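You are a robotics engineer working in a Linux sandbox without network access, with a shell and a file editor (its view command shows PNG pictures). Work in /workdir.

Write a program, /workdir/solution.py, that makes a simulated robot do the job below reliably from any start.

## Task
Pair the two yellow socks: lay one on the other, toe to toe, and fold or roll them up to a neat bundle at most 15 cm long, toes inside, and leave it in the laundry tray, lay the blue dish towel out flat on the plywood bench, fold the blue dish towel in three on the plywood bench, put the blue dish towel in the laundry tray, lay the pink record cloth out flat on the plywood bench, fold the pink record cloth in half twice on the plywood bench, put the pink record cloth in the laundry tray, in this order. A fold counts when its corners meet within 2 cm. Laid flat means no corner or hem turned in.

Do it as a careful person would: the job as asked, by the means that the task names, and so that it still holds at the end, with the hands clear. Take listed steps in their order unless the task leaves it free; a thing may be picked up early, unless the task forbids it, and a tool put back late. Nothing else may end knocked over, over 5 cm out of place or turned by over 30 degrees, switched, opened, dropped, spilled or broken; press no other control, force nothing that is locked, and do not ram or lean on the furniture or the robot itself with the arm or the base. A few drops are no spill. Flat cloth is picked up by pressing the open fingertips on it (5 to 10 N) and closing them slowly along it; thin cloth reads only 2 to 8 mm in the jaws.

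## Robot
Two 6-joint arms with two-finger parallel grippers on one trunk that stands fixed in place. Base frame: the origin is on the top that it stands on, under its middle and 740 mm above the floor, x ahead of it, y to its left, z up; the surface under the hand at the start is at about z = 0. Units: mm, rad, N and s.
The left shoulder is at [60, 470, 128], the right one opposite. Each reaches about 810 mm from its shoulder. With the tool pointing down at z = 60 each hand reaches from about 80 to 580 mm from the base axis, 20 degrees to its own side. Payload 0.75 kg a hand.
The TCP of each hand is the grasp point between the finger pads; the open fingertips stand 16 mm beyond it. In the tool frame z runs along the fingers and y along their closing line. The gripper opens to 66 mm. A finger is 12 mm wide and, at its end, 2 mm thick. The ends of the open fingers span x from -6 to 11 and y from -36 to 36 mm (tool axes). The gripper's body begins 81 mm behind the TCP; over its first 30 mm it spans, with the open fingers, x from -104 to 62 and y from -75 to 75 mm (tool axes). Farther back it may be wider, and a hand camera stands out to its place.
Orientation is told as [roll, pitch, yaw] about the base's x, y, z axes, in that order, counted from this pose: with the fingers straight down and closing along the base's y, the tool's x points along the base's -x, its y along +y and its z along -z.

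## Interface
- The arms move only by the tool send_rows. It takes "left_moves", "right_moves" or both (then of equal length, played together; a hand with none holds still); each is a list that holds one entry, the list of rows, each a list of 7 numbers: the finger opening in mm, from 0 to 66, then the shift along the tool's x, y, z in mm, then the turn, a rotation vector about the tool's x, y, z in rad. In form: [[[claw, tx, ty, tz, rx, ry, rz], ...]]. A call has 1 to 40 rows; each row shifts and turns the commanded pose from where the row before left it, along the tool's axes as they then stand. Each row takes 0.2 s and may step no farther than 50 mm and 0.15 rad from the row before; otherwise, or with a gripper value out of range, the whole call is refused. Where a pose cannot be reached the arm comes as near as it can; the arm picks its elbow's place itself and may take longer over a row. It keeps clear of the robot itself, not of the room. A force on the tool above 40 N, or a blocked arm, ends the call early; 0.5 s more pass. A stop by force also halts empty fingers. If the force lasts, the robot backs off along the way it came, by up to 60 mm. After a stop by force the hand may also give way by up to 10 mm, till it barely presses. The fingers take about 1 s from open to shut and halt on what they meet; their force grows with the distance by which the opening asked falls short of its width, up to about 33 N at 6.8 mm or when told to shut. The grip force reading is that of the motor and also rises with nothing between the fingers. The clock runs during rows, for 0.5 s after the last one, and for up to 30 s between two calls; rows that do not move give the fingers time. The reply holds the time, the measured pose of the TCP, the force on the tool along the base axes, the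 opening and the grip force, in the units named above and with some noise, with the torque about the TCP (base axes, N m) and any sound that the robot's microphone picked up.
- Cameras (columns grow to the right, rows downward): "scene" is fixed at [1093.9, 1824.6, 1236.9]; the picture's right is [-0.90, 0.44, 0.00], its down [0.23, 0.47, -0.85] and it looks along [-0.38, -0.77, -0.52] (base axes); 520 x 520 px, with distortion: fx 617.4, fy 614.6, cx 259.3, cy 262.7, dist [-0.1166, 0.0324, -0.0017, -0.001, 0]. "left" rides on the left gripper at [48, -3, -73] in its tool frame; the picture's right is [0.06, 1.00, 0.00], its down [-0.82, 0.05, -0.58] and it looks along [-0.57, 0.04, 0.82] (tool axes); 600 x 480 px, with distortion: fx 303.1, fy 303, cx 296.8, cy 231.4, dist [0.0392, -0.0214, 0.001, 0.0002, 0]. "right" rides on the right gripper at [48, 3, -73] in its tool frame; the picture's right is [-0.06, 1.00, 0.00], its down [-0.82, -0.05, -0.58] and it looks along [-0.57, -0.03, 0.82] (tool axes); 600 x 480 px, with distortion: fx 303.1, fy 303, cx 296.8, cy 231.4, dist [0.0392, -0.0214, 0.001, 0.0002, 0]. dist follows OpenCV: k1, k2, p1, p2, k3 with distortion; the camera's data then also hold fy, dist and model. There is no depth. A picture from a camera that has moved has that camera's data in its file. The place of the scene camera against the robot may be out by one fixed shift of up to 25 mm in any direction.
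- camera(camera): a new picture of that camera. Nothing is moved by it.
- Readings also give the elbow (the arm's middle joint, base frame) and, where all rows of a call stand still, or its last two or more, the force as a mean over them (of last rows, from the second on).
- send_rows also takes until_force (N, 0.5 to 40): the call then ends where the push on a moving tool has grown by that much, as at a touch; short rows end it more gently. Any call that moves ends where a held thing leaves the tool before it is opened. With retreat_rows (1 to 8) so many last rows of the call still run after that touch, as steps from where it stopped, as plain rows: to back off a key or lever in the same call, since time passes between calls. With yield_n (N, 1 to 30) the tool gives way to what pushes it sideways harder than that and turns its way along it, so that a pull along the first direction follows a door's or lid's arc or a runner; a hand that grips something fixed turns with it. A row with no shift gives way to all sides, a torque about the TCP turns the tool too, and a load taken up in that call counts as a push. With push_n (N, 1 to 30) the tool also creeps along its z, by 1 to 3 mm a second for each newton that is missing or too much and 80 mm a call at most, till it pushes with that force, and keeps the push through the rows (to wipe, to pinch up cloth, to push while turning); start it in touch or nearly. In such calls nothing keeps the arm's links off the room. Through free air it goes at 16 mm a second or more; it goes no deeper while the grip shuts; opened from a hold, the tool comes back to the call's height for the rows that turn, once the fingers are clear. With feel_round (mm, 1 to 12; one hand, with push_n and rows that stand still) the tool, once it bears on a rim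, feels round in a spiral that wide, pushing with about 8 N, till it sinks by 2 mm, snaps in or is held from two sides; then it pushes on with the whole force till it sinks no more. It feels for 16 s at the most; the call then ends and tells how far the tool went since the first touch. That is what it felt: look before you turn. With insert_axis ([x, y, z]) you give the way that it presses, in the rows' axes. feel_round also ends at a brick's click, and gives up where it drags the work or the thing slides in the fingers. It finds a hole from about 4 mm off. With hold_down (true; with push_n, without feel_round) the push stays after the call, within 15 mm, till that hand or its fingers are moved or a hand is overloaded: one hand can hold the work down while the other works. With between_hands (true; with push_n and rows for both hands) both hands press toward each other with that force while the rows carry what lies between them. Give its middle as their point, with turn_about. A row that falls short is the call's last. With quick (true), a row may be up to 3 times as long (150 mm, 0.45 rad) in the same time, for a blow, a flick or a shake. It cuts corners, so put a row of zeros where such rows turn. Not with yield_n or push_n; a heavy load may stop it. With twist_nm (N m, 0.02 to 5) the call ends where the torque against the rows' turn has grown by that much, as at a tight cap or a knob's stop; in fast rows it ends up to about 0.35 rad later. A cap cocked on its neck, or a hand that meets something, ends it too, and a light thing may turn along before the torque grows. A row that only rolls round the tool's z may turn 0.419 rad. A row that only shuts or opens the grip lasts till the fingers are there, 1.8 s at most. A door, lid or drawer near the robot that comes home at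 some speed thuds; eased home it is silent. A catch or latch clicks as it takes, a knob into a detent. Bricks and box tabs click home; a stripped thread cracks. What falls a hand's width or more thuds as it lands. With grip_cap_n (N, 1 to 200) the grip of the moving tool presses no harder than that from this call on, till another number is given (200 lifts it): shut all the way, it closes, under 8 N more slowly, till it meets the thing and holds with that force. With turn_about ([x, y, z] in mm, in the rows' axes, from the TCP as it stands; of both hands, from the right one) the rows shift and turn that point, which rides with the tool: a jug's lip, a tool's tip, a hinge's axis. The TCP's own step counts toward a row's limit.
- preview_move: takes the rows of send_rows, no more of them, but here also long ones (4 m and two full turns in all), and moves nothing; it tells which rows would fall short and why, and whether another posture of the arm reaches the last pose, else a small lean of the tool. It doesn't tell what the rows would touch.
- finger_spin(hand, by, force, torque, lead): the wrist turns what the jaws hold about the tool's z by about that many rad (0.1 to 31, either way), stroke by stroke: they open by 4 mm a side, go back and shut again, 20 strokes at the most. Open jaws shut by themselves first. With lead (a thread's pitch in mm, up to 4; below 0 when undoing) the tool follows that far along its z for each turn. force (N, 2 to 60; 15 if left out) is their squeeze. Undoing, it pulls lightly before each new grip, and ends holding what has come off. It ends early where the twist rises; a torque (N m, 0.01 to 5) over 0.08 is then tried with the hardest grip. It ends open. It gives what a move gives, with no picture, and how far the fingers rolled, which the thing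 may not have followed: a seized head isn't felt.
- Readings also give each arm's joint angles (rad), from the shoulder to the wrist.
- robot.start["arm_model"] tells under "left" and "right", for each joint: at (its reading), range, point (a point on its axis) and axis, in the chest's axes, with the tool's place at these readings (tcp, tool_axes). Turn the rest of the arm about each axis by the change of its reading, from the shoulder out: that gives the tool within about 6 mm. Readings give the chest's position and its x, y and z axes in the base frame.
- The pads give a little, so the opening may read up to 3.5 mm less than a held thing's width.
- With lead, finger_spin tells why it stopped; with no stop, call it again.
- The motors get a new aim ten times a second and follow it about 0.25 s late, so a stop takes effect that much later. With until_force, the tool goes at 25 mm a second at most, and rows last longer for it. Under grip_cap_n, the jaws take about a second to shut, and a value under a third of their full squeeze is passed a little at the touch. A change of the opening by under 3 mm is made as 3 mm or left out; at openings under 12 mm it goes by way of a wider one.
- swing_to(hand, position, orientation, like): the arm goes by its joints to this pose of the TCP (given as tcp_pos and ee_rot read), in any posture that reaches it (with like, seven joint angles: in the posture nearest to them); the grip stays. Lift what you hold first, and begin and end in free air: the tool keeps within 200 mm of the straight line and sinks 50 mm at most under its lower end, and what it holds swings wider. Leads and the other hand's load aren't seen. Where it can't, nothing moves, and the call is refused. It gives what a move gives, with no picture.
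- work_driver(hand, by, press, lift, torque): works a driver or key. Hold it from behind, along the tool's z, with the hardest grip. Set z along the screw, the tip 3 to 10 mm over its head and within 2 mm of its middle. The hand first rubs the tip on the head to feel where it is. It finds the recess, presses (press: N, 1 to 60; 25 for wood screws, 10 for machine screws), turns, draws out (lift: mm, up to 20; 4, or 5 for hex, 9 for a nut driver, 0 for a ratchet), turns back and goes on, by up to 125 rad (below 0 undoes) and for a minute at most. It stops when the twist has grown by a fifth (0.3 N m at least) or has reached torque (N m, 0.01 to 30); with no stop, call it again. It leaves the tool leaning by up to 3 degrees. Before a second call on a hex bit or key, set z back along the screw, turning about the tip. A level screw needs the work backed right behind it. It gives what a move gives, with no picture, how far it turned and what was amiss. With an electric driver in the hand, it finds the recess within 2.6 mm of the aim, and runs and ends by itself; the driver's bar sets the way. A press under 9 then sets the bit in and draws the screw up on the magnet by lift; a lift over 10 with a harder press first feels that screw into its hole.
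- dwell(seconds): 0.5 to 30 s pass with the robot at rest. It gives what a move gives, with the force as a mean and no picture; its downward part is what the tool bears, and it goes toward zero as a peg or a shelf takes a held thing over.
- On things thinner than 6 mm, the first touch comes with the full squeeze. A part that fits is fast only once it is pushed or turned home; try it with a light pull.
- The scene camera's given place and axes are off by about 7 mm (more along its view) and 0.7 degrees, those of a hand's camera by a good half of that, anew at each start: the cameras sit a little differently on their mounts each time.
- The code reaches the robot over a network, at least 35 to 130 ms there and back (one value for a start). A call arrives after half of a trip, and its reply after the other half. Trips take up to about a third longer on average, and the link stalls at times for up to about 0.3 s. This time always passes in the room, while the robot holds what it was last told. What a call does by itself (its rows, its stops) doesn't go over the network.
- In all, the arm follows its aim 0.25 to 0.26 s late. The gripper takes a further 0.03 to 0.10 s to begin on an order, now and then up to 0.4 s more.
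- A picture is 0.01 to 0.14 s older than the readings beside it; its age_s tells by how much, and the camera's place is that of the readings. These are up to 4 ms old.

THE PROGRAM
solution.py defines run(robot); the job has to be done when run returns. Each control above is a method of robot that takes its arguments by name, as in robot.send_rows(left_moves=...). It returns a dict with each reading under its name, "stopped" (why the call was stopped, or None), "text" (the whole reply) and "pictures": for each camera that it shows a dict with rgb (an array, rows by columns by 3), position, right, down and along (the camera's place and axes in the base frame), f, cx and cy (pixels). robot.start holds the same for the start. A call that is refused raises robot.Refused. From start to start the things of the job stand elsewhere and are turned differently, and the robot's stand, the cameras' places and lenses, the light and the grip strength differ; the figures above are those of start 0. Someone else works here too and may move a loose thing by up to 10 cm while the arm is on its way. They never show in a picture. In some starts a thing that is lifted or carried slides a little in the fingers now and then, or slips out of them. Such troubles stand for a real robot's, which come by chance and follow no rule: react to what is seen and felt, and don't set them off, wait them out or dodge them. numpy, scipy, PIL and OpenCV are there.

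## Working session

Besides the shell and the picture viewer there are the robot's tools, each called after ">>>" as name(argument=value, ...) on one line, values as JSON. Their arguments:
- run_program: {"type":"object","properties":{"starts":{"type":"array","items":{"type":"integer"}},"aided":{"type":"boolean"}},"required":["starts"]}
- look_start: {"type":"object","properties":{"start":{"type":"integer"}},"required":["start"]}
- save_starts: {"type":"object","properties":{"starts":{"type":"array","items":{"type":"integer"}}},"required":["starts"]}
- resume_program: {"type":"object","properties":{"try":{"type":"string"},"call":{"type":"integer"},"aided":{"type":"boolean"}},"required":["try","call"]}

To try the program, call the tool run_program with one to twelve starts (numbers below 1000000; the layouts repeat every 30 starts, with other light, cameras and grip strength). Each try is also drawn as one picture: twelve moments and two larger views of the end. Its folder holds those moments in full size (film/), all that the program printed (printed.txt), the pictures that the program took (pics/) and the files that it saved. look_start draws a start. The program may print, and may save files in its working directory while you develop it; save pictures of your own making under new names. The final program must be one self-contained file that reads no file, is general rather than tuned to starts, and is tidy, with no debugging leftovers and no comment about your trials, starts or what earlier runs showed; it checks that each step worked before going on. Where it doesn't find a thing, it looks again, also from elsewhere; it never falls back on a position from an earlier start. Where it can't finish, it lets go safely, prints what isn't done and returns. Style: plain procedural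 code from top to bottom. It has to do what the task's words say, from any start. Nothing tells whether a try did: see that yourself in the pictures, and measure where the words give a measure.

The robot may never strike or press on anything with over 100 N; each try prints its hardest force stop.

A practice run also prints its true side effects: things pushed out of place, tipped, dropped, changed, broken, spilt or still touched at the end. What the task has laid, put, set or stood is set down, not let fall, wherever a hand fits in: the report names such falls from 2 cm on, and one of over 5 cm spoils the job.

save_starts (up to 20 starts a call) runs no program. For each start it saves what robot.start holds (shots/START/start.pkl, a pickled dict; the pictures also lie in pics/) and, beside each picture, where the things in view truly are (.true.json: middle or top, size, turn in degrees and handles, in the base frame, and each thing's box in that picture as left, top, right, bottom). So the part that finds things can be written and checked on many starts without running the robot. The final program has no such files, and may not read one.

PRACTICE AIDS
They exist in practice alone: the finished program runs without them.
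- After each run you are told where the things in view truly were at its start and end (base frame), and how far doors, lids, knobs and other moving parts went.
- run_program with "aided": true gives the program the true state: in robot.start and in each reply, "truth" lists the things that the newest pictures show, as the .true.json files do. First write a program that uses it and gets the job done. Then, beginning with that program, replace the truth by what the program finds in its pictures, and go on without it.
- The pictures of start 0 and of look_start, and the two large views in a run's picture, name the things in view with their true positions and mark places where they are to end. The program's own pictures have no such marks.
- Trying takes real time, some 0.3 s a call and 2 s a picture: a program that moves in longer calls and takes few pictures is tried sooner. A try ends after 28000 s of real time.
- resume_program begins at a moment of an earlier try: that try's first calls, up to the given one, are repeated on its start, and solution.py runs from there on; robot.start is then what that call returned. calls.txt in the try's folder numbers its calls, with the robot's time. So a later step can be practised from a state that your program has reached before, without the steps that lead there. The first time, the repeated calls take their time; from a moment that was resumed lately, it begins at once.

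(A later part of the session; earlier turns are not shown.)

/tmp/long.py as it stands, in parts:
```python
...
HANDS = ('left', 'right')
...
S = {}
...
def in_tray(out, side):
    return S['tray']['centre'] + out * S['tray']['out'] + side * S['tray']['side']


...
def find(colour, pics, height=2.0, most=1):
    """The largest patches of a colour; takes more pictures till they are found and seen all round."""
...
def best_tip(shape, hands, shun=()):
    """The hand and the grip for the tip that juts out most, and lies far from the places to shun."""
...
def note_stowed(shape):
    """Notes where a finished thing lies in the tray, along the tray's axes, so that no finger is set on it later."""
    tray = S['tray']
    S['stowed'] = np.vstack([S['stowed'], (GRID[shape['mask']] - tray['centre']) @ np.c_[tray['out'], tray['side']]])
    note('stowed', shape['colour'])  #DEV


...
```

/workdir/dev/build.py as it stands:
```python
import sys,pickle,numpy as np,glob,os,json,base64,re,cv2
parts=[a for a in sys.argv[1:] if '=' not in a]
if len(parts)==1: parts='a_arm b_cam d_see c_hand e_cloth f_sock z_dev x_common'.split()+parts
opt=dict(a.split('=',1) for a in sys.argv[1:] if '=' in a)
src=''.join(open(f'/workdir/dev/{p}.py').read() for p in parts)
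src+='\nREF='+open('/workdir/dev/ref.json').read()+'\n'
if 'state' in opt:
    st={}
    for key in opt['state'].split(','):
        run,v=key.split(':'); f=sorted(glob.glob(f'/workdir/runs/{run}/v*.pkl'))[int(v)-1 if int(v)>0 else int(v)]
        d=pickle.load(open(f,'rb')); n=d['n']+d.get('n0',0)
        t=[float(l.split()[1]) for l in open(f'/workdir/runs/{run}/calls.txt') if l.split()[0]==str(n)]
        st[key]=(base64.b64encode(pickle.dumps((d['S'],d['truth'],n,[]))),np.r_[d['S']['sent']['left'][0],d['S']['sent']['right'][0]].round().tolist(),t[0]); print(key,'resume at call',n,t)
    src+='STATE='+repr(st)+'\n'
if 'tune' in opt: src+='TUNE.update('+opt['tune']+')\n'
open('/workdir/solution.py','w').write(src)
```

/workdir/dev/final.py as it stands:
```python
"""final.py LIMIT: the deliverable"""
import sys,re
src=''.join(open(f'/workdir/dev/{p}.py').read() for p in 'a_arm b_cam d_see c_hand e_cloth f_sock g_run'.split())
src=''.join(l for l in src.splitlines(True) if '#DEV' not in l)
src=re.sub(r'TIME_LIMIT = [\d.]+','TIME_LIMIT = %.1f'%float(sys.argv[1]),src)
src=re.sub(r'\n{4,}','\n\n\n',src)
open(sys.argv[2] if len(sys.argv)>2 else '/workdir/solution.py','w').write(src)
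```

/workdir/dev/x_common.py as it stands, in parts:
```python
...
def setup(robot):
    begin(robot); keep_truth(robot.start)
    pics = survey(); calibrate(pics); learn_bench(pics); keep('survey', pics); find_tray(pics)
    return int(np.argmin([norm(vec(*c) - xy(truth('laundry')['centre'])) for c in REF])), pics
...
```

```bash
cd /workdir; for r in $(ls runs | cut -c1-3 | sort -u); do n=$(ls -d runs/${r}_* | wc -l); echo -n "$r n=$n "; for s in runs/${r}_*; do grep -h real= $s/log.txt 2>/dev/null| tail -1; done | sed -E 's/.* t=([0-9.]+) real=([0-9]+).*/\1 \2/' | awk '{a+=$1;b+=$2} END{if(a>0)printf "%.2f; ", b/a}'; done; echo; grep -l Refused runs/04*/log.txt runs/03*/log.txt | head -3
cd dev; cat > x20.py <<'EOF'
def main(robot):
    s, pics = setup(robot)
    sh = find('blue', pics)[0]; print(best_tip(sh, HANDS))
    print(S['tray']); note_stowed(sh); print(S['stowed'].shape, in_tray(*S['stowed'].T[..., None]).mean(0), sh['centre'])
    print(best_tip(sh, HANDS)); p = find('pink', pics)[0]; print(best_tip(p, HANDS))
EOF
python3 build.py x20; python3 dry.py 0 heap; tail -2 /tmp/dry/log.txt; python3 build.py x7; python3 dry.py 0 blue; grep -E 'done|crash' /tmp/dry/log.txt; python3 long.py 06:07; for sc in "sock heap"; do timeout 40 python3 dry.py 0 $sc; grep -E 'crash|Error' /tmp/dry/log.txt; grep -c RES /tmp/dry/log.txt;  grep RES /tmp/dry/log.txt | tail -2 | cut -c1-200; done
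```

```text
003 n=1 004 n=1 005 n=1 006 n=6 007 n=6 4.66; 008 n=6 3.69; 009 n=12 4.24; 010 n=12 6.58; 011 n=1 012 n=1 013 n=12 6.48; 014 n=1 3.95; 015 n=1 1.28; 016 n=1 4.01; 017 n=12 6.43; 018 n=1 4.37; 019 n=1 3.95; 020 n=1 1.43; 021 n=1 1.60; 022 n=12 4.47; 023 n=12 4.57; 024 n=1 025 n=1 026 n=12 4.75; 027 n=12 3.69; 028 n=12 4.04; 029 n=1 4.30; 030 n=1 1.56; 031 n=1 0.88; 032 n=1 1.26; 033 n=1 0.20; 034 n=1 0.25; 035 n=1 1.03; 036 n=1 0.74; 037 n=12 4.09; 038 n=1 1.83; 039 n=12 3.70; 040 n=1 2.42; 041 n=12 3.68; 042 n=12 4.44; 043 n=12 3.65; 044 n=12 3.41; 045 n=12 3.86; 046 n=12 3.89; 
('right', (array([ 556.77, -406.  ]), array([0.21, 0.98])))
{'centre': array([454., 432.]), 'out': array([1., 0.]), 'side': array([-0.,  1.])}
(5264, 2) [ 557.08 -308.34] [ 557.08 -308.34]
('right', (array([ 556.77, -406.  ]), array([0.21, 0.98])))
('right', (array([ 307.72, -205.19]), array([-0.51, -0.86])))
RES stowed view 0 t 9.2 [[550, -447, 1], [510, -336, 1], [518, -180, 1], [544, -315, 45]] open 0.21 top 71.0 size None
RES end wall 03:40:02
RES towel done
RES pink done
Stopped: the socks do not lie on each other. Not done: the socks, paired, in the tray; the dish towel, folded, in the tray; the record cloth, folded, in the tray.
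149
RES down {'left': array([ -0.,   0., -10.])}
RES end wall 03:40:38 t 752.8
```

```bash
cd /workdir/dev; python3 final.py 5000 /workdir/dev/final_047.py; python3 long.py 06:03; python3 -m py_compile /workdir/solution.py && tail -6 /workdir/solution.py
```

```text
        raise GiveUp('the time for this try is up')
def run(robot):
    D['wall'] = 1798264980
    try: whole(robot)
    except Exception: log(traceback.format_exc()); log('RES crashed', traceback.format_exc().split('\n')[-2]); print('crashed', traceback.format_exc())
    log('RES end wall', time.strftime('%H:%M:%S'), 't', S['last']['time_s'])
```

>>> run_program(starts=[2001,2004,2006,2009,2011,2013,2016,2018,2020,2023,2025,2028], aided=false)

```text
start 2001: the program ran to its end; ended at 742 s after 572 calls; force stops 0; side effects: none; picture: runs/047_start2001/film.png
truly, at the start (base frame, mm): wash tray top [445.0, 440.0, 4.0], turned 84.0 degrees; yellow sock middle [266.0, 6.0, 3.0], its own corners (two of the hem, then the upper outer ends) [[377.0, -144.0, 6.0], [191.0, -33.0, 2.0], [204.0, 190.0, 3.0], [279.0, 181.0, 6.0]], the middle of its top edge [288.0, -16.0, 2.0], 100% lying open; yellow sock middle [121.0, 193.0, 14.0], its own corners (two of the hem, then the upper outer ends) [[66.0, 196.0, 8.0], [178.0, 194.0, 1.0], [171.0, 244.0, 2.0], [189.0, 183.0, 13.0]], the middle of its top edge [97.0, 170.0, 22.0], 38% lying open; blue dish towel middle [528.0, -303.0, 24.0], its own corners [[500.0, -447.0, 1.0], [460.0, -336.0, 1.0], [468.0, -180.0, 1.0], [494.0, -315.0, 45.0]], 21% lying open; plywood bench top [260.0, 50.0, 0.0], turned 90.0 degrees; pink record cloth middle [313.0, -232.0, 18.0], its own corners [[343.0, -325.0, 1.0], [326.0, -236.0, 1.0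], [379.0, -152.0, 1.0], [326.0, -293.0, 26.0]], 24% lying open; laundry tray middle [445.0, 440.0, 18.0], turned 84.0 degrees
truly, at the end (base frame, mm): wash tray top [445.0, 440.0, 4.0], turned 84.0 degrees; yellow sock middle [204.0, -14.0, 6.0], its own corners (two of the hem, then the upper outer ends) [[257.0, -191.0, 8.0], [188.0, 1.0, 1.0], [157.0, 165.0, 2.0], [214.0, 154.0, 6.0]], the middle of its top edge [228.0, -41.0, 12.0], 76% lying open; yellow sock middle [359.0, 55.0, 5.0], its own corners (two of the hem, then the upper outer ends) [[399.0, 231.0, 7.0], [294.0, 51.0, 1.0], [363.0, -98.0, 2.0], [367.0, -111.0, 14.0]], the middle of its top edge [374.0, 82.0, 8.0], 78% lying open; blue dish towel middle [528.0, -303.0, 24.0], its own corners [[500.0, -447.0, 1.0], [460.0, -336.0, 1.0], [468.0, -180.0, 1.0], [494.0, -315.0, 45.0]], 21% lying open; plywood bench top [260.0, 50.0, 0.0], turned 90.0 degrees; pink record cloth middle [311.0, -419.0, 17.0], its own corners [[346.0, -489.0, 2.0], [356.0, -459.0, 1.0], [360.0, -371.0, 1.0], [317.0, -471.0, 18.0]], 23% lying open; laundry tray middle [445.0, 440.0, 18.0], turned 84.0 degrees
Stopped: the socks do not lie on each other. Not done: the socks, paired, in the tray; the dish towel, folded, in the tray; the record cloth, folded, in the tray.

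start 2004: the program ran to its end; ended at 937 s after 768 calls; force stops 0; side effects: none; picture: runs/047_start2004/film.png
truly, at the start (base frame, mm): wash tray top [467.0, 403.0, 4.0], turned 89.0 degrees; yellow sock middle [315.0, 38.0, 3.0], its own corners (two of the hem, then the upper outer ends) [[400.0, -127.0, 6.0], [235.0, 12.0, 2.0], [283.0, 230.0, 2.0], [356.0, 209.0, 6.0]], the middle of its top edge [333.0, 14.0, 2.0], 100% lying open; yellow sock middle [200.0, 207.0, 14.0], its own corners (two of the hem, then the upper outer ends) [[145.0, 205.0, 8.0], [257.0, 213.0, 1.0], [246.0, 262.0, 2.0], [269.0, 202.0, 13.0]], the middle of its top edge [178.0, 182.0, 22.0], 38% lying open; blue dish towel middle [578.0, -303.0, 24.0], its own corners [[550.0, -447.0, 1.0], [510.0, -336.0, 1.0], [518.0, -180.0, 1.0], [544.0, -315.0, 45.0]], 21% lying open; plywood bench top [310.0, 50.0, 0.0], turned 90.0 degrees; pink record cloth middle [371.0, -254.0, 15.0], its own corners [[425.0, -347.0, 1.0], [395.0, -277.0, 1.0], [401.0, -131.0, 1.0], [366.0, -218.0, 15.0]], 31% lying open; laundry tray middle [467.0, 403.0, 18.0], turned 89.0 degrees
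truly, at the end (base frame, mm): wash tray top [469.0, 406.0, 4.0], turned 89.0 degrees; yellow sock middle [220.0, 51.0, 13.0], its own corners (two of the hem, then the upper outer ends) [[256.0, -98.0, 4.0], [182.0, 15.0, 2.0], [124.0, 182.0, 2.0], [171.0, 217.0, 18.0]], the middle of its top edge [250.0, 42.0, 12.0], 71% lying open; yellow sock middle [216.0, 70.0, 9.0], its own corners (two of the hem, then the upper outer ends) [[218.0, -100.0, 6.0], [192.0, 53.0, 2.0], [136.0, 207.0, 3.0], [192.0, 243.0, 2.0]], the middle of its top edge [222.0, 52.0, 2.0], 65% lying open; blue dish towel middle [578.0, -303.0, 24.0], its own corners [[550.0, -447.0, 1.0], [510.0, -336.0, 1.0], [518.0, -180.0, 1.0], [544.0, -315.0, 45.0]], 21% lying open; plywood bench top [310.0, 50.0, 0.0], turned 90.0 degrees; pink record cloth middle [263.0, -431.0, 23.0], its own corners [[312.0, -462.0, 1.0], [310.0, -461.0, 1.0], [256.0, -440.0, 1.0], [188.0, -363.0, 20.0]], 21% lying open; laundry tray middle [469.0, 406.0, 18.0], turned 89.0 degrees
Stopped: the socks do not lie on each other. Not done: the socks, paired, in the tray; the dish towel, folded, in the tray; the record cloth, folded, in the tray.

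start 2006: the program ran to its end; ended at 2018 s after 1516 calls; force stops 1, the hardest at 40 N; side effects: none; picture: runs/047_start2006/film.png
truly, at the start (base frame, mm): wash tray top [456.0, 415.0, 4.0], turned 92.0 degrees; yellow sock middle [366.0, 18.0, 3.0], its own corners (two of the hem, then the upper outer ends) [[284.0, 183.0, 6.0], [446.0, 42.0, 1.0], [393.0, -175.0, 2.0], [321.0, -152.0, 6.0]], the middle of its top edge [351.0, 44.0, 2.0], 100% lying open; yellow sock middle [202.0, 194.0, 14.0], its own corners (two of the hem, then the upper outer ends) [[147.0, 195.0, 8.0], [259.0, 197.0, 1.0], [251.0, 246.0, 2.0], [270.0, 185.0, 12.0]], the middle of its top edge [179.0, 170.0, 22.0], 38% lying open; blue dish towel middle [583.0, -312.0, 20.0], its own corners [[540.0, -454.0, 1.0], [505.0, -330.0, 1.0], [520.0, -195.0, 1.0], [665.0, -282.0, 1.0]], 23% lying open; plywood bench top [310.0, 50.0, 0.0], turned 90.0 degrees; pink record cloth middle [361.0, -293.0, 16.0], its own corners [[423.0, -377.0, 2.0], [386.0, -320.0, 1.0], [400.0, -164.0, 2.0], [335.0, -338.0, 41.0]], 32% lying open; laundry tray middle [456.0, 415.0, 18.0], turned 92.0 degrees; teal mailer left inner wall middle [300.0, -428.0, -168.0], turned to 0.0 degrees (shut 90.0, open 0.0)
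truly, at the end (base frame, mm): wash tray top [447.0, 411.0, 4.0], turned 91.0 degrees; yellow sock middle [518.0, 486.0, 21.0], its own corners (two of the hem, then the upper outer ends) [[512.0, 486.0, 21.0], [566.0, 532.0, 5.0], [570.0, 518.0, 33.0], [511.0, 540.0, 28.0]], the middle of its top edge [478.0, 518.0, 16.0], 30% lying open; yellow sock middle [542.0, 480.0, 20.0], its own corners (two of the hem, then the upper outer ends) [[552.0, 485.0, 25.0], [600.0, 533.0, 5.0], [565.0, 513.0, 27.0], [516.0, 521.0, 26.0]], the middle of its top edge [514.0, 510.0, 14.0], 33% lying open; blue dish towel middle [532.0, -39.0, 11.0], its own corners [[518.0, -34.0, 9.0], [448.0, -211.0, 11.0], [427.0, 127.0, 1.0], [525.0, 139.0, 19.0]], 41% lying open; plywood bench top [310.0, 50.0, 0.0], turned 90.0 degrees; pink record cloth middle [299.0, -417.0, 21.0], its own corners [[317.0, -449.0, 1.0], [355.0, -436.0, 1.0], [375.0, -397.0, 1.0], [261.0, -454.0, 41.0]], 23% lying open; laundry tray middle [447.0, 411.0, 18.0], turned 91.0 degrees; teal mailer left inner wall middle [300.0, -428.0, -168.0], turned to 0.0 degrees (shut 90.0, open 0.0)
truly, parts that move: teal mailer left inner wall turns from 90 (shut) to 0 (open) degrees: 0 at the start, 0 to 0 on the way, 0 at the end
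Stopped: the time for this try is up. Not done: the dish towel, folded, in the tray; the record cloth, folded, in the tray.

start 2009: the program ran to its end; ended at 2070 s after 1487 calls; force stops 1, the hardest at 49 N; side effects: none; picture: runs/047_start2009/film.png
truly, at the start (base frame, mm): wash tray top [494.0, 410.0, 4.0], turned 87.0 degrees; yellow sock middle [365.0, 24.0, 3.0], its own corners (two of the hem, then the upper outer ends) [[292.0, -146.0, 6.0], [447.0, 4.0, 2.0], [384.0, 219.0, 3.0], [313.0, 193.0, 6.0]], the middle of its top edge [349.0, -1.0, 2.0], 100% lying open; yellow sock middle [243.0, 137.0, 14.0], its own corners (two of the hem, then the upper outer ends) [[192.0, 157.0, 8.0], [298.0, 121.0, 1.0], [307.0, 170.0, 2.0], [305.0, 106.0, 13.0]], the middle of its top edge [213.0, 123.0, 22.0], 38% lying open; blue dish towel middle [578.0, -303.0, 24.0], its own corners [[550.0, -447.0, 1.0], [510.0, -336.0, 1.0], [518.0, -180.0, 1.0], [544.0, -315.0, 45.0]], 21% lying open; plywood bench top [310.0, 50.0, 0.0], turned 90.0 degrees; pink record cloth middle [371.0, -287.0, 16.0], its own corners [[423.0, -366.0, 1.0], [390.0, -296.0, 1.0], [423.0, -168.0, 1.0], [390.0, -289.0, 30.0]], 30% lying open; laundry tray middle [494.0, 410.0, 18.0], turned 87.0 degrees
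truly, at the end (base frame, mm): wash tray top [491.0, 410.0, 4.0], turned 87.0 degrees; yellow sock middle [572.0, 501.0, 26.0], its own corners (two of the hem, then the upper outer ends) [[576.0, 509.0, 32.0], [591.0, 442.0, 7.0], [591.0, 449.0, 44.0], [529.0, 466.0, 42.0]], the middle of its top edge [518.0, 493.0, 26.0], 30% lying open; yellow sock middle [569.0, 501.0, 27.0], its own corners (two of the hem, then the upper outer ends) [[566.0, 468.0, 29.0], [548.0, 470.0, 9.0], [586.0, 445.0, 27.0], [526.0, 458.0, 21.0]], the middle of its top edge [536.0, 517.0, 12.0], 25% lying open; blue dish towel middle [404.0, 415.0, 6.0], its own corners [[340.0, 555.0, 8.0], [330.0, 286.0, 9.0], [466.0, 275.0, 5.0], [474.0, 550.0, 8.0]], 34% lying open; plywood bench top [310.0, 50.0, 0.0], turned 90.0 degrees; pink record cloth middle [370.0, -26.0, 3.0], its own corners [[436.0, -160.0, 6.0], [438.0, -149.0, 1.0], [412.0, 117.0, 4.0], [427.0, 95.0, 13.0]], 50% lying open; laundry tray middle [491.0, 410.0, 18.0], turned 87.0 degrees
Stopped: the time for this try is up. Not done: the record cloth, folded, in the tray.

start 2011: the program ran to its end; ended at 1884 s after 1402 calls; force stops 0; side effects: none; picture: runs/047_start2011/film.png
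truly, at the start (base frame, mm): wash tray top [484.0, 447.0, 4.0], turned 89.0 degrees; yellow sock middle [315.0, 64.0, 3.0], its own corners (two of the hem, then the upper outer ends) [[381.0, -108.0, 6.0], [232.0, 45.0, 2.0], [302.0, 258.0, 2.0], [372.0, 230.0, 6.0]], the middle of its top edge [330.0, 37.0, 2.0], 100% lying open; yellow sock middle [182.0, 188.0, 14.0], its own corners (two of the hem, then the upper outer ends) [[134.0, 213.0, 8.0], [235.0, 166.0, 1.0], [249.0, 213.0, 2.0], [240.0, 151.0, 13.0]], the middle of its top edge [151.0, 176.0, 22.0], 38% lying open; blue dish towel middle [578.0, -303.0, 24.0], its own corners [[550.0, -447.0, 1.0], [510.0, -336.0, 1.0], [518.0, -180.0, 1.0], [544.0, -315.0, 45.0]], 21% lying open; plywood bench top [310.0, 50.0, 0.0], turned 90.0 degrees; pink record cloth middle [273.0, -266.0, 16.0], its own corners [[313.0, -353.0, 1.0], [290.0, -291.0, 1.0], [306.0, -155.0, 1.0], [298.0, -281.0, 20.0]], 26% lying open; laundry tray middle [484.0, 447.0, 18.0], turned 89.0 degrees
truly, at the end (base frame, mm): wash tray top [479.0, 439.0, 4.0], turned 90.0 degrees; yellow sock middle [567.0, 513.0, 21.0], its own corners (two of the hem, then the upper outer ends) [[568.0, 505.0, 22.0], [511.0, 462.0, 5.0], [561.0, 528.0, 58.0], [584.0, 537.0, 52.0]], the middle of its top edge [600.0, 472.0, 22.0], 35% lying open; yellow sock middle [577.0, 503.0, 23.0], its own corners (two of the hem, then the upper outer ends) [[571.0, 453.0, 24.0], [538.0, 467.0, 14.0], [571.0, 478.0, 31.0], [574.0, 451.0, 37.0]], the middle of its top edge [618.0, 492.0, 18.0], 28% lying open; blue dish towel middle [389.0, 431.0, 7.0], its own corners [[453.0, 572.0, 5.0], [460.0, 299.0, 5.0], [319.0, 294.0, 10.0], [329.0, 569.0, 5.0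]], 34% lying open; plywood bench top [310.0, 50.0, 0.0], turned 90.0 degrees; pink record cloth middle [327.0, 31.0, 2.0], its own corners [[185.0, 151.0, 9.0], [208.0, -96.0, 1.0], [471.0, -92.0, 1.0], [423.0, 136.0, 1.0]], 97% lying open; laundry tray middle [479.0, 439.0, 18.0], turned 90.0 degrees
Stopped: the time for this try is up. Not done: the record cloth, folded, in the tray.

start 2013: the program ran to its end; ended at 1669 s after 1183 calls; force stops 0; side effects: none; picture: runs/047_start2013/film.png
truly, at the start (base frame, mm): wash tray top [482.0, 432.0, 4.0], turned 89.0 degrees; yellow sock middle [574.0, 20.0, 3.0], its own corners (two of the hem, then the upper outer ends) [[475.0, 176.0, 6.0], [652.0, 54.0, 2.0], [625.0, -168.0, 3.0], [550.0, -154.0, 6.0]], the middle of its top edge [554.0, 43.0, 2.0], 100% lying open; yellow sock middle [196.0, 193.0, 14.0], its own corners (two of the hem, then the upper outer ends) [[148.0, 222.0, 7.0], [247.0, 167.0, 1.0], [264.0, 214.0, 2.0], [251.0, 152.0, 13.0]], the middle of its top edge [164.0, 183.0, 22.0], 38% lying open; blue dish towel middle [578.0, -303.0, 24.0], its own corners [[550.0, -447.0, 1.0], [510.0, -336.0, 1.0], [518.0, -179.0, 1.0], [544.0, -315.0, 45.0]], 21% lying open; plywood bench top [310.0, 50.0, 0.0], turned 90.0 degrees; pink record cloth middle [342.0, -282.0, 15.0], its own corners [[399.0, -363.0, 1.0], [377.0, -294.0, 1.0], [386.0, -165.0, 1.0], [351.0, -285.0, 37.0]], 32% lying open; laundry tray middle [482.0, 432.0, 18.0], turned 89.0 degrees
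truly, at the end (base frame, mm): wash tray top [475.0, 428.0, 4.0], turned 89.0 degrees; yellow sock middle [548.0, 498.0, 20.0], its own corners (two of the hem, then the upper outer ends) [[556.0, 523.0, 22.0], [595.0, 538.0, 6.0], [585.0, 531.0, 40.0], [522.0, 546.0, 36.0]], the middle of its top edge [513.0, 525.0, 13.0], 31% lying open; yellow sock middle [567.0, 499.0, 21.0], its own corners (two of the hem, then the upper outer ends) [[565.0, 529.0, 26.0], [607.0, 533.0, 10.0], [591.0, 541.0, 27.0], [537.0, 545.0, 25.0]], the middle of its top edge [536.0, 521.0, 13.0], 30% lying open; blue dish towel middle [392.0, 420.0, 7.0], its own corners [[464.0, 285.0, 5.0], [452.0, 557.0, 9.0], [323.0, 560.0, 6.0], [328.0, 291.0, 5.0]], 35% lying open; plywood bench top [310.0, 50.0, 0.0], turned 90.0 degrees; pink record cloth middle [541.0, 331.0, 8.0], its own corners [[484.0, 275.0, 29.0], [485.0, 279.0, 25.0], [489.0, 278.0, 31.0], [499.0, 282.0, 5.0]], 27% lying open; laundry tray middle [475.0, 428.0, 18.0], turned 89.0 degrees; teal mailer left inner wall middle [300.0, -428.0, -168.0], turned to 0.0 degrees (shut 90.0, open 0.0)
truly, parts that move: teal mailer left inner wall turns from 90 (shut) to 0 (open) degrees: 0 at the start, 0 to 0 on the way, 0 at the end

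start 2016: the program ran to its end; ended at 1833 s after 1355 calls; force stops 3, the hardest at 52 N; side effects: none; picture: runs/047_start2016/film.png
truly, at the start (base frame, mm): wash tray top [464.0, 410.0, 4.0], turned 85.0 degrees; yellow sock middle [526.0, 46.0, 3.0], its own corners (two of the hem, then the upper outer ends) [[635.0, 196.0, 6.0], [452.0, 85.0, 2.0], [464.0, -139.0, 3.0], [539.0, -130.0, 6.0]], the middle of its top edge [548.0, 67.0, 2.0], 100% lying open; yellow sock middle [158.0, 211.0, 14.0], its own corners (two of the hem, then the upper outer ends) [[106.0, 230.0, 7.0], [214.0, 196.0, 1.0], [221.0, 246.0, 2.0], [221.0, 182.0, 13.0]], the middle of its top edge [129.0, 195.0, 22.0], 38% lying open; blue dish towel middle [578.0, -303.0, 24.0], its own corners [[550.0, -447.0, 1.0], [510.0, -336.0, 1.0], [518.0, -180.0, 1.0], [544.0, -315.0, 45.0]], 21% lying open; plywood bench top [310.0, 50.0, 0.0], turned 90.0 degrees; pink record cloth middle [339.0, -301.0, 15.0], its own corners [[437.0, -355.0, 1.0], [380.0, -302.0, 1.0], [311.0, -188.0, 1.0], [304.0, -273.0, 19.0]], 33% lying open; laundry tray middle [464.0, 410.0, 18.0], turned 85.0 degrees; teal mailer left inner wall middle [300.0, -428.0, -168.0], turned to 0.0 degrees (shut 90.0, open 0.0); teal mailer left front ear middle [381.0, -353.0, -168.0], turned to -0.0 degrees (shut 90.0, open 0.0); teal mailer left wall top middle [300.0, -396.0, -168.0], turned to 0.0 degrees (shut 90.0, open 0.0); teal mailer left outer wall middle [300.0, -363.0, -168.0], turned to -0.0 degrees (shut 90.0, open 0.0); teal mailer left back ear middle [219.0, -353.0, -168.0], turned to 0.0 degrees (shut 90.0, open 0.0); teal mailer front wall middle [382.0, -250.0, -168.0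], turned to 0.0 degrees (shut 90.0, open 0.0); teal mailer middle [300.0, -250.0, -168.0], turned 90.0 degrees
truly, at the end (base frame, mm): yellow sock middle [565.0, 466.0, 22.0], its own corners (two of the hem, then the upper outer ends) [[572.0, 448.0, 24.0], [532.0, 529.0, 5.0], [560.0, 498.0, 47.0], [599.0, 484.0, 48.0]], the middle of its top edge [611.0, 502.0, 16.0], 34% lying open; yellow sock middle [580.0, 469.0, 22.0], its own corners (two of the hem, then the upper outer ends) [[581.0, 499.0, 31.0], [563.0, 514.0, 15.0], [551.0, 517.0, 43.0], [609.0, 517.0, 18.0]], the middle of its top edge [623.0, 475.0, 15.0], 27% lying open; blue dish towel middle [393.0, 18.0, 2.0], its own corners [[188.0, 161.0, 6.0], [207.0, -92.0, 21.0], [595.0, -121.0, 1.0], [599.0, 143.0, 11.0]], 99% lying open; plywood bench top [310.0, 50.0, 0.0], turned 90.0 degrees; pink record cloth middle [293.0, -442.0, 21.0], its own corners [[310.0, -446.0, 2.0], [346.0, -426.0, 1.0], [322.0, -343.0, 1.0], [241.0, -441.0, 1.0]], 22% lying open; laundry tray middle [464.0, 411.0, 18.0], turned 85.0 degrees; teal mailer left inner wall middle [300.0, -428.0, -168.0], turned to 0.0 degrees (shut 90.0, open 0.0); teal mailer left wall top middle [300.0, -396.0, -168.0], turned to 0.0 degrees (shut 90.0, open 0.0)
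truly, parts that move: teal mailer left inner wall turns from 90 (shut) to 0 (open) degrees: 0 at the start, 0 to 0 on the way, 0 at the end; teal mailer left front ear turns from 90 (shut) to 0 (open) degrees: -0 at the start, -0 to -0 on the way, -0 at the end; teal mailer left wall top turns from 90 (shut) to 0 (open) degrees: 0 at the start, 0 to 0 on the way, 0 at the end; teal mailer left outer wall turns from 90 (shut) to 0 (open) degrees: -0 at the start, -0 to -0 on the way, -0 at the end; teal mailer left back ear turns from 90 (shut) to 0 (open) degrees: 0 at the start, 0 to 0 on the way, 0 at the end; teal mailer front wall turns from 90 (shut) to 0 (open) degrees: 0 at the start, 0 to 0 on the way, 0 at the end; teal mailer back wall turns from 90 (shut) to 0 (open) degrees: -0 at the start, -0 to -0 on the way, -0 at the end; teal mailer lid turns from 90 (shut) to 0 (open) degrees: -0 at the start, -0 to -0 on the way, -0 at the end
Stopped: the time for this try is up. Not done: the dish towel, folded, in the tray; the record cloth, folded, in the tray.

start 2018: the program ran to its end; ended at 816 s after 587 calls; force stops 0; side effects: none; picture: runs/047_start2018/film.png
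truly, at the start (base frame, mm): wash tray top [498.0, 444.0, 4.0], turned 82.0 degrees; yellow sock middle [575.0, 54.0, 3.0], its own corners (two of the hem, then the upper outer ends) [[493.0, -112.0, 6.0], [656.0, 28.0, 2.0], [605.0, 247.0, 3.0], [533.0, 225.0, 6.0]], the middle of its top edge [558.0, 29.0, 2.0], 100% lying open; yellow sock middle [221.0, 157.0, 14.0], its own corners (two of the hem, then the upper outer ends) [[169.0, 176.0, 7.0], [277.0, 142.0, 1.0], [284.0, 191.0, 2.0], [284.0, 128.0, 13.0]], the middle of its top edge [192.0, 141.0, 22.0], 39% lying open; blue dish towel middle [583.0, -303.0, 19.0], its own corners [[546.0, -450.0, 1.0], [510.0, -330.0, 1.0], [512.0, -191.0, 1.0], [546.0, -299.0, 18.0]], 23% lying open; plywood bench top [310.0, 50.0, 0.0], turned 90.0 degrees; pink record cloth middle [355.0, -306.0, 18.0], its own corners [[434.0, -377.0, 1.0], [378.0, -320.0, 1.0], [396.0, -221.0, 1.0], [389.0, -297.0, 25.0]], 26% lying open; laundry tray middle [498.0, 444.0, 18.0], turned 82.0 degrees
truly, at the end (base frame, mm): wash tray top [493.0, 431.0, 4.0], turned 83.0 degrees; yellow sock middle [581.0, 507.0, 23.0], its own corners (two of the hem, then the upper outer ends) [[559.0, 519.0, 25.0], [611.0, 450.0, 6.0], [606.0, 451.0, 34.0], [544.0, 468.0, 27.0]], the middle of its top edge [528.0, 489.0, 15.0], 32% lying open; yellow sock middle [588.0, 507.0, 23.0], its own corners (two of the hem, then the upper outer ends) [[553.0, 498.0, 31.0], [608.0, 442.0, 10.0], [561.0, 482.0, 34.0], [617.0, 460.0, 24.0]], the middle of its top edge [547.0, 508.0, 13.0], 28% lying open; blue dish towel middle [407.0, 437.0, 7.0], its own corners [[458.0, 293.0, 5.0], [490.0, 565.0, 8.0], [360.0, 584.0, 9.0], [322.0, 312.0, 5.0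]], 35% lying open; plywood bench top [310.0, 50.0, 0.0], turned 90.0 degrees; pink record cloth middle [559.0, 334.0, 7.0], its own corners [[491.0, 282.0, 11.0], [487.0, 282.0, 5.0], [484.0, 287.0, 6.0], [485.0, 287.0, 5.0]], 27% lying open; laundry tray middle [493.0, 431.0, 18.0], turned 83.0 degrees

start 2020: the program ran to its end; ended at 2197 s after 1677 calls; force stops 2, the hardest at 42 N; side effects: none; picture: runs/047_start2020/film.png
truly, at the start (base frame, mm): wash tray top [456.0, 435.0, 4.0], turned 86.0 degrees; yellow sock middle [525.0, 50.0, 3.0], its own corners (two of the hem, then the upper outer ends) [[597.0, -121.0, 6.0], [443.0, 30.0, 2.0], [507.0, 245.0, 3.0], [578.0, 218.0, 6.0]], the middle of its top edge [540.0, 25.0, 2.0], 100% lying open; yellow sock middle [237.0, 147.0, 14.0], its own corners (two of the hem, then the upper outer ends) [[184.0, 162.0, 8.0], [293.0, 135.0, 1.0], [298.0, 185.0, 2.0], [301.0, 122.0, 13.0]], the middle of its top edge [209.0, 130.0, 22.0], 38% lying open; blue dish towel middle [583.0, -313.0, 23.0], its own corners [[538.0, -447.0, 11.0], [513.0, -333.0, 1.0], [519.0, -211.0, 1.0], [560.0, -325.0, 29.0]], 22% lying open; plywood bench top [310.0, 50.0, 0.0], turned 90.0 degrees; pink record cloth middle [363.0, -304.0, 16.0], its own corners [[433.0, -381.0, 1.0], [389.0, -321.0, 1.0], [408.0, -197.0, 1.0], [407.0, -308.0, 18.0]], 29% lying open; laundry tray middle [456.0, 435.0, 18.0], turned 86.0 degrees
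truly, at the end (base frame, mm): wash tray top [459.0, 432.0, 4.0], turned 87.0 degrees; yellow sock middle [555.0, 509.0, 21.0], its own corners (two of the hem, then the upper outer ends) [[559.0, 492.0, 26.0], [508.0, 457.0, 5.0], [512.0, 485.0, 15.0], [564.0, 475.0, 54.0]], the middle of its top edge [601.0, 472.0, 15.0], 37% lying open; yellow sock middle [571.0, 516.0, 20.0], its own corners (two of the hem, then the upper outer ends) [[539.0, 534.0, 30.0], [556.0, 484.0, 20.0], [523.0, 485.0, 17.0], [576.0, 475.0, 40.0]], the middle of its top edge [612.0, 483.0, 11.0], 29% lying open; blue dish towel middle [371.0, 429.0, 7.0], its own corners [[294.0, 295.0, 5.0], [313.0, 569.0, 5.0], [437.0, 569.0, 8.0], [434.0, 296.0, 14.0]], 35% lying open; plywood bench top [310.0, 50.0, 0.0], turned 90.0 degrees; pink record cloth middle [330.0, 0.0, 3.0], its own corners [[223.0, 154.0, 1.0], [465.0, 97.0, 17.0], [432.0, -155.0, 6.0], [200.0, -86.0, 22.0]], 93% lying open; laundry tray middle [459.0, 432.0, 18.0], turned 87.0 degrees
Stopped: the time for this try is up. Not done: the record cloth, folded, in the tray.

start 2023: the program ran to its end; ended at 488 s after 532 calls; force stops 3, the hardest at 41 N; side effects: none; picture: runs/047_start2023/film.png
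truly, at the start (base frame, mm): wash tray top [415.0, 445.0, 4.0], turned 80.0 degrees; yellow sock middle [365.0, 35.0, 3.0], its own corners (two of the hem, then the upper outer ends) [[277.0, 198.0, 6.0], [445.0, 62.0, 2.0], [399.0, -157.0, 3.0], [327.0, -137.0, 7.0]], the middle of its top edge [347.0, 59.0, 2.0], 100% lying open; yellow sock middle [205.0, 112.0, 13.0], its own corners (two of the hem, then the upper outer ends) [[155.0, 134.0, 7.0], [259.0, 93.0, 1.0], [270.0, 142.0, 2.0], [266.0, 78.0, 12.0]], the middle of its top edge [175.0, 99.0, 22.0], 38% lying open; blue dish towel middle [578.0, -303.0, 24.0], its own corners [[550.0, -447.0, 1.0], [510.0, -336.0, 1.0], [518.0, -180.0, 1.0], [544.0, -315.0, 45.0]], 21% lying open; plywood bench top [310.0, 50.0, 0.0], turned 90.0 degrees; pink record cloth middle [357.0, -270.0, 18.0], its own corners [[412.0, -351.0, 1.0], [387.0, -287.0, 1.0], [376.0, -149.0, 7.0], [377.0, -267.0, 34.0]], 27% lying open; laundry tray middle [415.0, 445.0, 18.0], turned 80.0 degrees; teal mailer left inner wall middle [300.0, -428.0, -168.0], turned to 0.0 degrees (shut 90.0, open 0.0)
truly, at the end (base frame, mm): wash tray top [415.0, 445.0, 4.0], turned 80.0 degrees; yellow sock middle [389.0, 35.0, 3.0], its own corners (two of the hem, then the upper outer ends) [[342.0, 206.0, 4.0], [474.0, 41.0, 2.0], [360.0, -145.0, 2.0], [316.0, -118.0, 7.0]], the middle of its top edge [380.0, 63.0, 1.0], 100% lying open; yellow sock middle [145.0, -98.0, 4.0], its own corners (two of the hem, then the upper outer ends) [[75.0, 60.0, 10.0], [220.0, -78.0, 4.0], [177.0, -285.0, 5.0], [113.0, -269.0, 6.0]], the middle of its top edge [126.0, -73.0, 5.0], 97% lying open; blue dish towel middle [578.0, -303.0, 24.0], its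 own corners [[550.0, -447.0, 1.0], [510.0, -336.0, 1.0], [518.0, -180.0, 1.0], [544.0, -315.0, 45.0]], 21% lying open; plywood bench top [310.0, 50.0, 0.0], turned 90.0 degrees; pink record cloth middle [283.0, -437.0, 20.0], its own corners [[314.0, -475.0, 1.0], [345.0, -449.0, 3.0], [358.0, -455.0, 1.0], [306.0, -433.0, 51.0]], 19% lying open; laundry tray middle [415.0, 445.0, 18.0], turned 80.0 degrees; teal mailer left inner wall middle [300.0, -428.0, -168.0], turned to 0.0 degrees (shut 90.0, open 0.0)
truly, parts that move: teal mailer left inner wall turns from 90 (shut) to 0 (open) degrees: 0 at the start, 0 to 0 on the way, 0 at the end
Stopped: the socks do not lie on each other. Not done: the socks, paired, in the tray; the dish towel, folded, in the tray; the record cloth, folded, in the tray.

start 2025: the program ran to its end; ended at 1770 s after 1295 calls; force stops 1, the hardest at 40 N; side effects: none; picture: runs/047_start2025/film.png
truly, at the start (base frame, mm): wash tray top [471.0, 409.0, 4.0], turned 96.0 degrees; yellow sock middle [315.0, 27.0, 3.0], its own corners (two of the hem, then the upper outer ends) [[408.0, 188.0, 6.0], [236.0, 57.0, 1.0], [275.0, -164.0, 3.0], [348.0, -146.0, 6.0]], the middle of its top edge [334.0, 51.0, 2.0], 100% lying open; yellow sock middle [226.0, 124.0, 14.0], its own corners (two of the hem, then the upper outer ends) [[171.0, 129.0, 8.0], [283.0, 123.0, 2.0], [278.0, 172.0, 2.0], [293.0, 111.0, 15.0]], the middle of its top edge [201.0, 101.0, 22.0], 39% lying open; blue dish towel middle [576.0, -294.0, 26.0], its own corners [[541.0, -440.0, 1.0], [509.0, -328.0, 1.0], [514.0, -169.0, 1.0], [659.0, -271.0, 35.0]], 21% lying open; plywood bench top [310.0, 50.0, 0.0], turned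 90.0 degrees; pink record cloth middle [379.0, -312.0, 16.0], its own corners [[421.0, -404.0, 1.0], [397.0, -329.0, 1.0], [453.0, -212.0, 1.0], [387.0, -332.0, 23.0]], 29% lying open; laundry tray middle [471.0, 409.0, 18.0], turned 96.0 degrees; teal mailer left inner wall middle [300.0, -428.0, -168.0], turned to 0.0 degrees (shut 90.0, open 0.0)
truly, at the end (base frame, mm): wash tray top [471.0, 410.0, 4.0], turned 96.0 degrees; yellow sock middle [550.0, 500.0, 22.0], its own corners (two of the hem, then the upper outer ends) [[545.0, 499.0, 22.0], [507.0, 448.0, 25.0], [545.0, 453.0, 34.0], [597.0, 472.0, 36.0]], the middle of its top edge [563.0, 455.0, 20.0], 31% lying open; yellow sock middle [570.0, 497.0, 24.0], its own corners (two of the hem, then the upper outer ends) [[576.0, 472.0, 56.0], [518.0, 464.0, 7.0], [558.0, 523.0, 25.0], [537.0, 506.0, 15.0]], the middle of its top edge [591.0, 516.0, 5.0], 33% lying open; blue dish towel middle [505.0, 37.0, 8.0], its own corners [[479.0, 187.0, 13.0], [438.0, 144.0, 12.0], [356.0, -112.0, 6.0], [560.0, -135.0, 7.0]], 56% lying open; plywood bench top [310.0, 50.0, 0.0], turned 90.0 degrees; pink record cloth middle [297.0, -448.0, 20.0], its own corners [[284.0, -476.0, 1.0], [355.0, -476.0, 1.0], [401.0, -461.0, 9.0], [298.0, -459.0, 69.0]], 21% lying open; laundry tray middle [471.0, 410.0, 18.0], turned 96.0 degrees; teal mailer left inner wall middle [300.0, -428.0, -168.0], turned to 0.0 degrees (shut 90.0, open 0.0)
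truly, parts that move: teal mailer left inner wall turns from 90 (shut) to 0 (open) degrees: 0 at the start, 0 to 0 on the way, 0 at the end
Stopped: the time for this try is up. Not done: the dish towel, folded, in the tray; the record cloth, folded, in the tray.

start 2028: the program ran to its end; ended at 1261 s after 916 calls; force stops 0; side effects: none; picture: runs/047_start2028/film.png
truly, at the start (base frame, mm): wash tray top [495.0, 410.0, 4.0], turned 98.0 degrees; yellow sock middle [526.0, 14.0, 3.0], its own corners (two of the hem, then the upper outer ends) [[631.0, -139.0, 6.0], [450.0, -22.0, 2.0], [470.0, 201.0, 3.0], [545.0, 189.0, 6.0]], the middle of its top edge [547.0, -8.0, 2.0], 100% lying open; yellow sock middle [197.0, 160.0, 14.0], its own corners (two of the hem, then the upper outer ends) [[147.0, 185.0, 7.0], [249.0, 138.0, 1.0], [263.0, 186.0, 2.0], [255.0, 123.0, 13.0]], the middle of its top edge [165.0, 148.0, 22.0], 38% lying open; blue dish towel middle [578.0, -303.0, 24.0], its own corners [[550.0, -447.0, 1.0], [510.0, -336.0, 1.0], [518.0, -180.0, 1.0], [544.0, -315.0, 45.0]], 21% lying open; plywood bench top [310.0, 50.0, 0.0], turned 90.0 degrees; pink record cloth middle [284.0, -282.0, 13.0], its own corners [[351.0, -362.0, 2.0], [325.0, -302.0, 1.0], [331.0, -169.0, 1.0], [152.0, -254.0, 1.0]], 41% lying open; laundry tray middle [495.0, 410.0, 18.0], turned 98.0 degrees
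truly, at the end (base frame, mm): wash tray top [489.0, 405.0, 4.0], turned 96.0 degrees; yellow sock middle [579.0, 500.0, 22.0], its own corners (two of the hem, then the upper outer ends) [[597.0, 523.0, 18.0], [528.0, 438.0, 6.0], [568.0, 453.0, 37.0], [624.0, 473.0, 35.0]], the middle of its top edge [616.0, 466.0, 15.0], 35% lying open; yellow sock middle [588.0, 500.0, 21.0], its own corners (two of the hem, then the upper outer ends) [[612.0, 498.0, 22.0], [543.0, 455.0, 10.0], [613.0, 458.0, 16.0], [603.0, 439.0, 22.0]], the middle of its top edge [630.0, 481.0, 5.0], 32% lying open; blue dish towel middle [401.0, 388.0, 7.0], its own corners [[315.0, 516.0, 9.0], [353.0, 258.0, 20.0], [484.0, 260.0, 9.0], [448.0, 532.0, 5.0]], 35% lying open; plywood bench top [310.0, 50.0, 0.0], turned 90.0 degrees; pink record cloth middle [578.0, 330.0, 7.0], its own corners [[520.0, 269.0, 9.0], [515.0, 266.0, 5.0], [523.0, 267.0, 7.0], [526.0, 263.0, 5.0]], 27% lying open; laundry tray middle [489.0, 405.0, 18.0], turned 96.0 degrees
```

```bash
cd /workdir/dev; python3 final.py 5000; cd /workdir; for s in runs/047_start*; do echo "== $s"; cat $s/printed.txt | head -5 | cut -c1-200; grep -E 'RES (size|gap |scooped|stowed|in tray|crashed|end wall|travel failed|lost)' $s/log.txt | sed -E 's/^RES //; s/ view [0-9]+ t ([0-9]+).*/ t\1/; s/\[ ?-?1\. +-?1\.\] //; s/^gap ([0-9a-z]+) .*/g\1/; s/size \[ *([0-9]+)\.[0-9]* +([0-9]+)\.[0-9]* *\] fill ([0-9.]+) (.)[a-z]*/\4\1x\2/; s/lost.*/LOST/' | tr '\n' ' '; echo; done
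```

```text
== runs/047_start2001
Stopped: the socks do not lie on each other. Not done: the socks, paired, in the tray; the dish towel, folded, in the tray; the record cloth, folded, in the tray.
end wall 05:06:10 t 742.3 
== runs/047_start2004
Stopped: the socks do not lie on each other. Not done: the socks, paired, in the tray; the dish towel, folded, in the tray; the record cloth, folded, in the tray.
in tray [ 88.52 184.39] 4 sock t187 end wall 05:38:18 t 937.0 
== runs/047_start2006
Stopped: the time for this try is up. Not done: the dish towel, folded, in the tray; the record cloth, folded, in the tray.
in tray [104.5  110.95] -25 sock t192 stowed yellow t192 b138x282 t516 g11 g8 g23 b139x283 t759 g7 g4 g12 g5 scooped blue t838 b138x281 t870 g3 g4 g25 b140x282 t1117 g7 g4 g27 b154x292 t1475 b141x307 t1646 b139x284 t1822 g13 g16 g9 g11 scooped blue t1881 b142x285 t1911 g26 end wall 06:04:17 t 2017.8 
== runs/047_start2009
Stopped: the time for this try is up. Not done: the record cloth, folded, in the tray.
in tray [ 88.15 115.56] -20 sock t239 stowed yellow t239 b141x282 t424 g2 g8 g13 g6 scooped blue t485 b139x278 t518 g7 g20 g5 g9 stowed blue t529 p128x281 t974 g6 g12 p131x133 t1013 g46 p131x266 t1306 g3 g4 p132x134 t1344 g28 p130x271 t1478 g13 g14 p132x134 t1538 g13 scooped pink t1589 p131x136 t1621 g36 p135x278 t1722 g22 end wall 06:03:07 t 2070.2 
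== runs/047_start2011
Stopped: the time for this try is up. Not done: the record cloth, folded, in the tray.
in tray [111.9  115.74] -35 sock t194 stowed yellow t194 b143x272 t398 g9 g19 g16 g7 scooped blue t470 b141x284 t502 g6 g25 b167x272 t755 b164x277 t932 b141x278 t1214 g6 g28 b141x278 t1331 g20 g7 g4 g11 scooped blue t1401 b142x287 t1433 g2 g16 g4 g18 stowed blue t1443 end wall 06:03:28 t 1884.4 
== runs/047_start2013
in tray [ 93.56 106.85] -37 sock t206 stowed yellow t206 b154x276 t447 b137x280 t709 g8 g8 g4 g7 scooped blue t772 b138x283 t805 g9 g4 g5 g6 stowed blue t816 p130x271 t1537 g9 g4 p132x136 t1578 g10 scooped pink t1631 p131x138 t1663 g18 stowed pink t1665 end wall 05:40:32 t 1669.3 
== runs/047_start2016
Stopped: the time for this try is up. Not done: the dish towel, folded, in the tray; the record cloth, folded, in the tray.
in tray [103.18 108.  ] -22 sock t194 stowed yellow t194 b140x278 t354 g8 g13 g29 b136x280 t559 g14 g11 g41 b139x273 t1038 g42 b145x277 t1207 g23 b148x274 t1404 g11 g25 end wall 06:03:52 t 1832.8 
== runs/047_start2018
in tray [ 91.31 111.81] -33 sock t207 stowed yellow t207 b142x277 t472 g6 g7 g9 g4 scooped blue t533 b142x283 t565 g8 g9 g6 g3 stowed blue t575 p133x268 t679 g5 g13 p134x136 t719 g8 scooped pink t779 p131x135 t810 g9 stowed pink t812 end wall 04:42:54 t 815.7 
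== runs/047_start2020
Stopped: the time for this try is up. Not done: the record cloth, folded, in the tray.
in tray [115.84 119.21] -23 sock t192 stowed yellow t192 b142x281 t340 g3 g9 g6 g10 scooped blue t409 b143x285 t440 g4 g13 g17 g15 stowed blue t450 LOST p134x274 t1038 g15 g25 p132x268 t1243 g15 g29 p133x267 t1397 g17 g34 p132x269 t1556 g20 p135x266 t1625 g12 g25 p132x267 t1808 g18 g32 LOST end wall 06:03:08 t 2196.6 
== runs/047_start2023
Stopped: the socks do not lie on each other. Not done: the socks, paired, in the tray; the dish towel, folded, in the tray; the record cloth, folded, in the tray.
end wall 04:16:49 t 487.9 
== runs/047_start2025
Stopped: the time for this try is up. Not done: the dish towel, folded, in the tray; the record cloth, folded, in the tray.
in tray [ 94.58 124.42] -25 sock t454 stowed yellow t454 b165x286 t819 b149x276 t1455 g29 b145x295 t1701 end wall 06:03:33 t 1770.1 
== runs/047_start2028
in tray [104.85 121.79] -16 sock t181 stowed yellow t181 b172x267 t463 b149x272 t607 g6 g38 b148x268 t766 b143x271 t912 g2 g15 g15 g5 scooped blue t972 b138x285 t1002 g5 g13 g4 g2 stowed blue t1012 p131x262 t1137 g6 g4 p132x135 t1176 g17 scooped pink t1225 p134x137 t1255 g14 stowed pink t1257 end wall 05:16:26 t 1261.4 
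```

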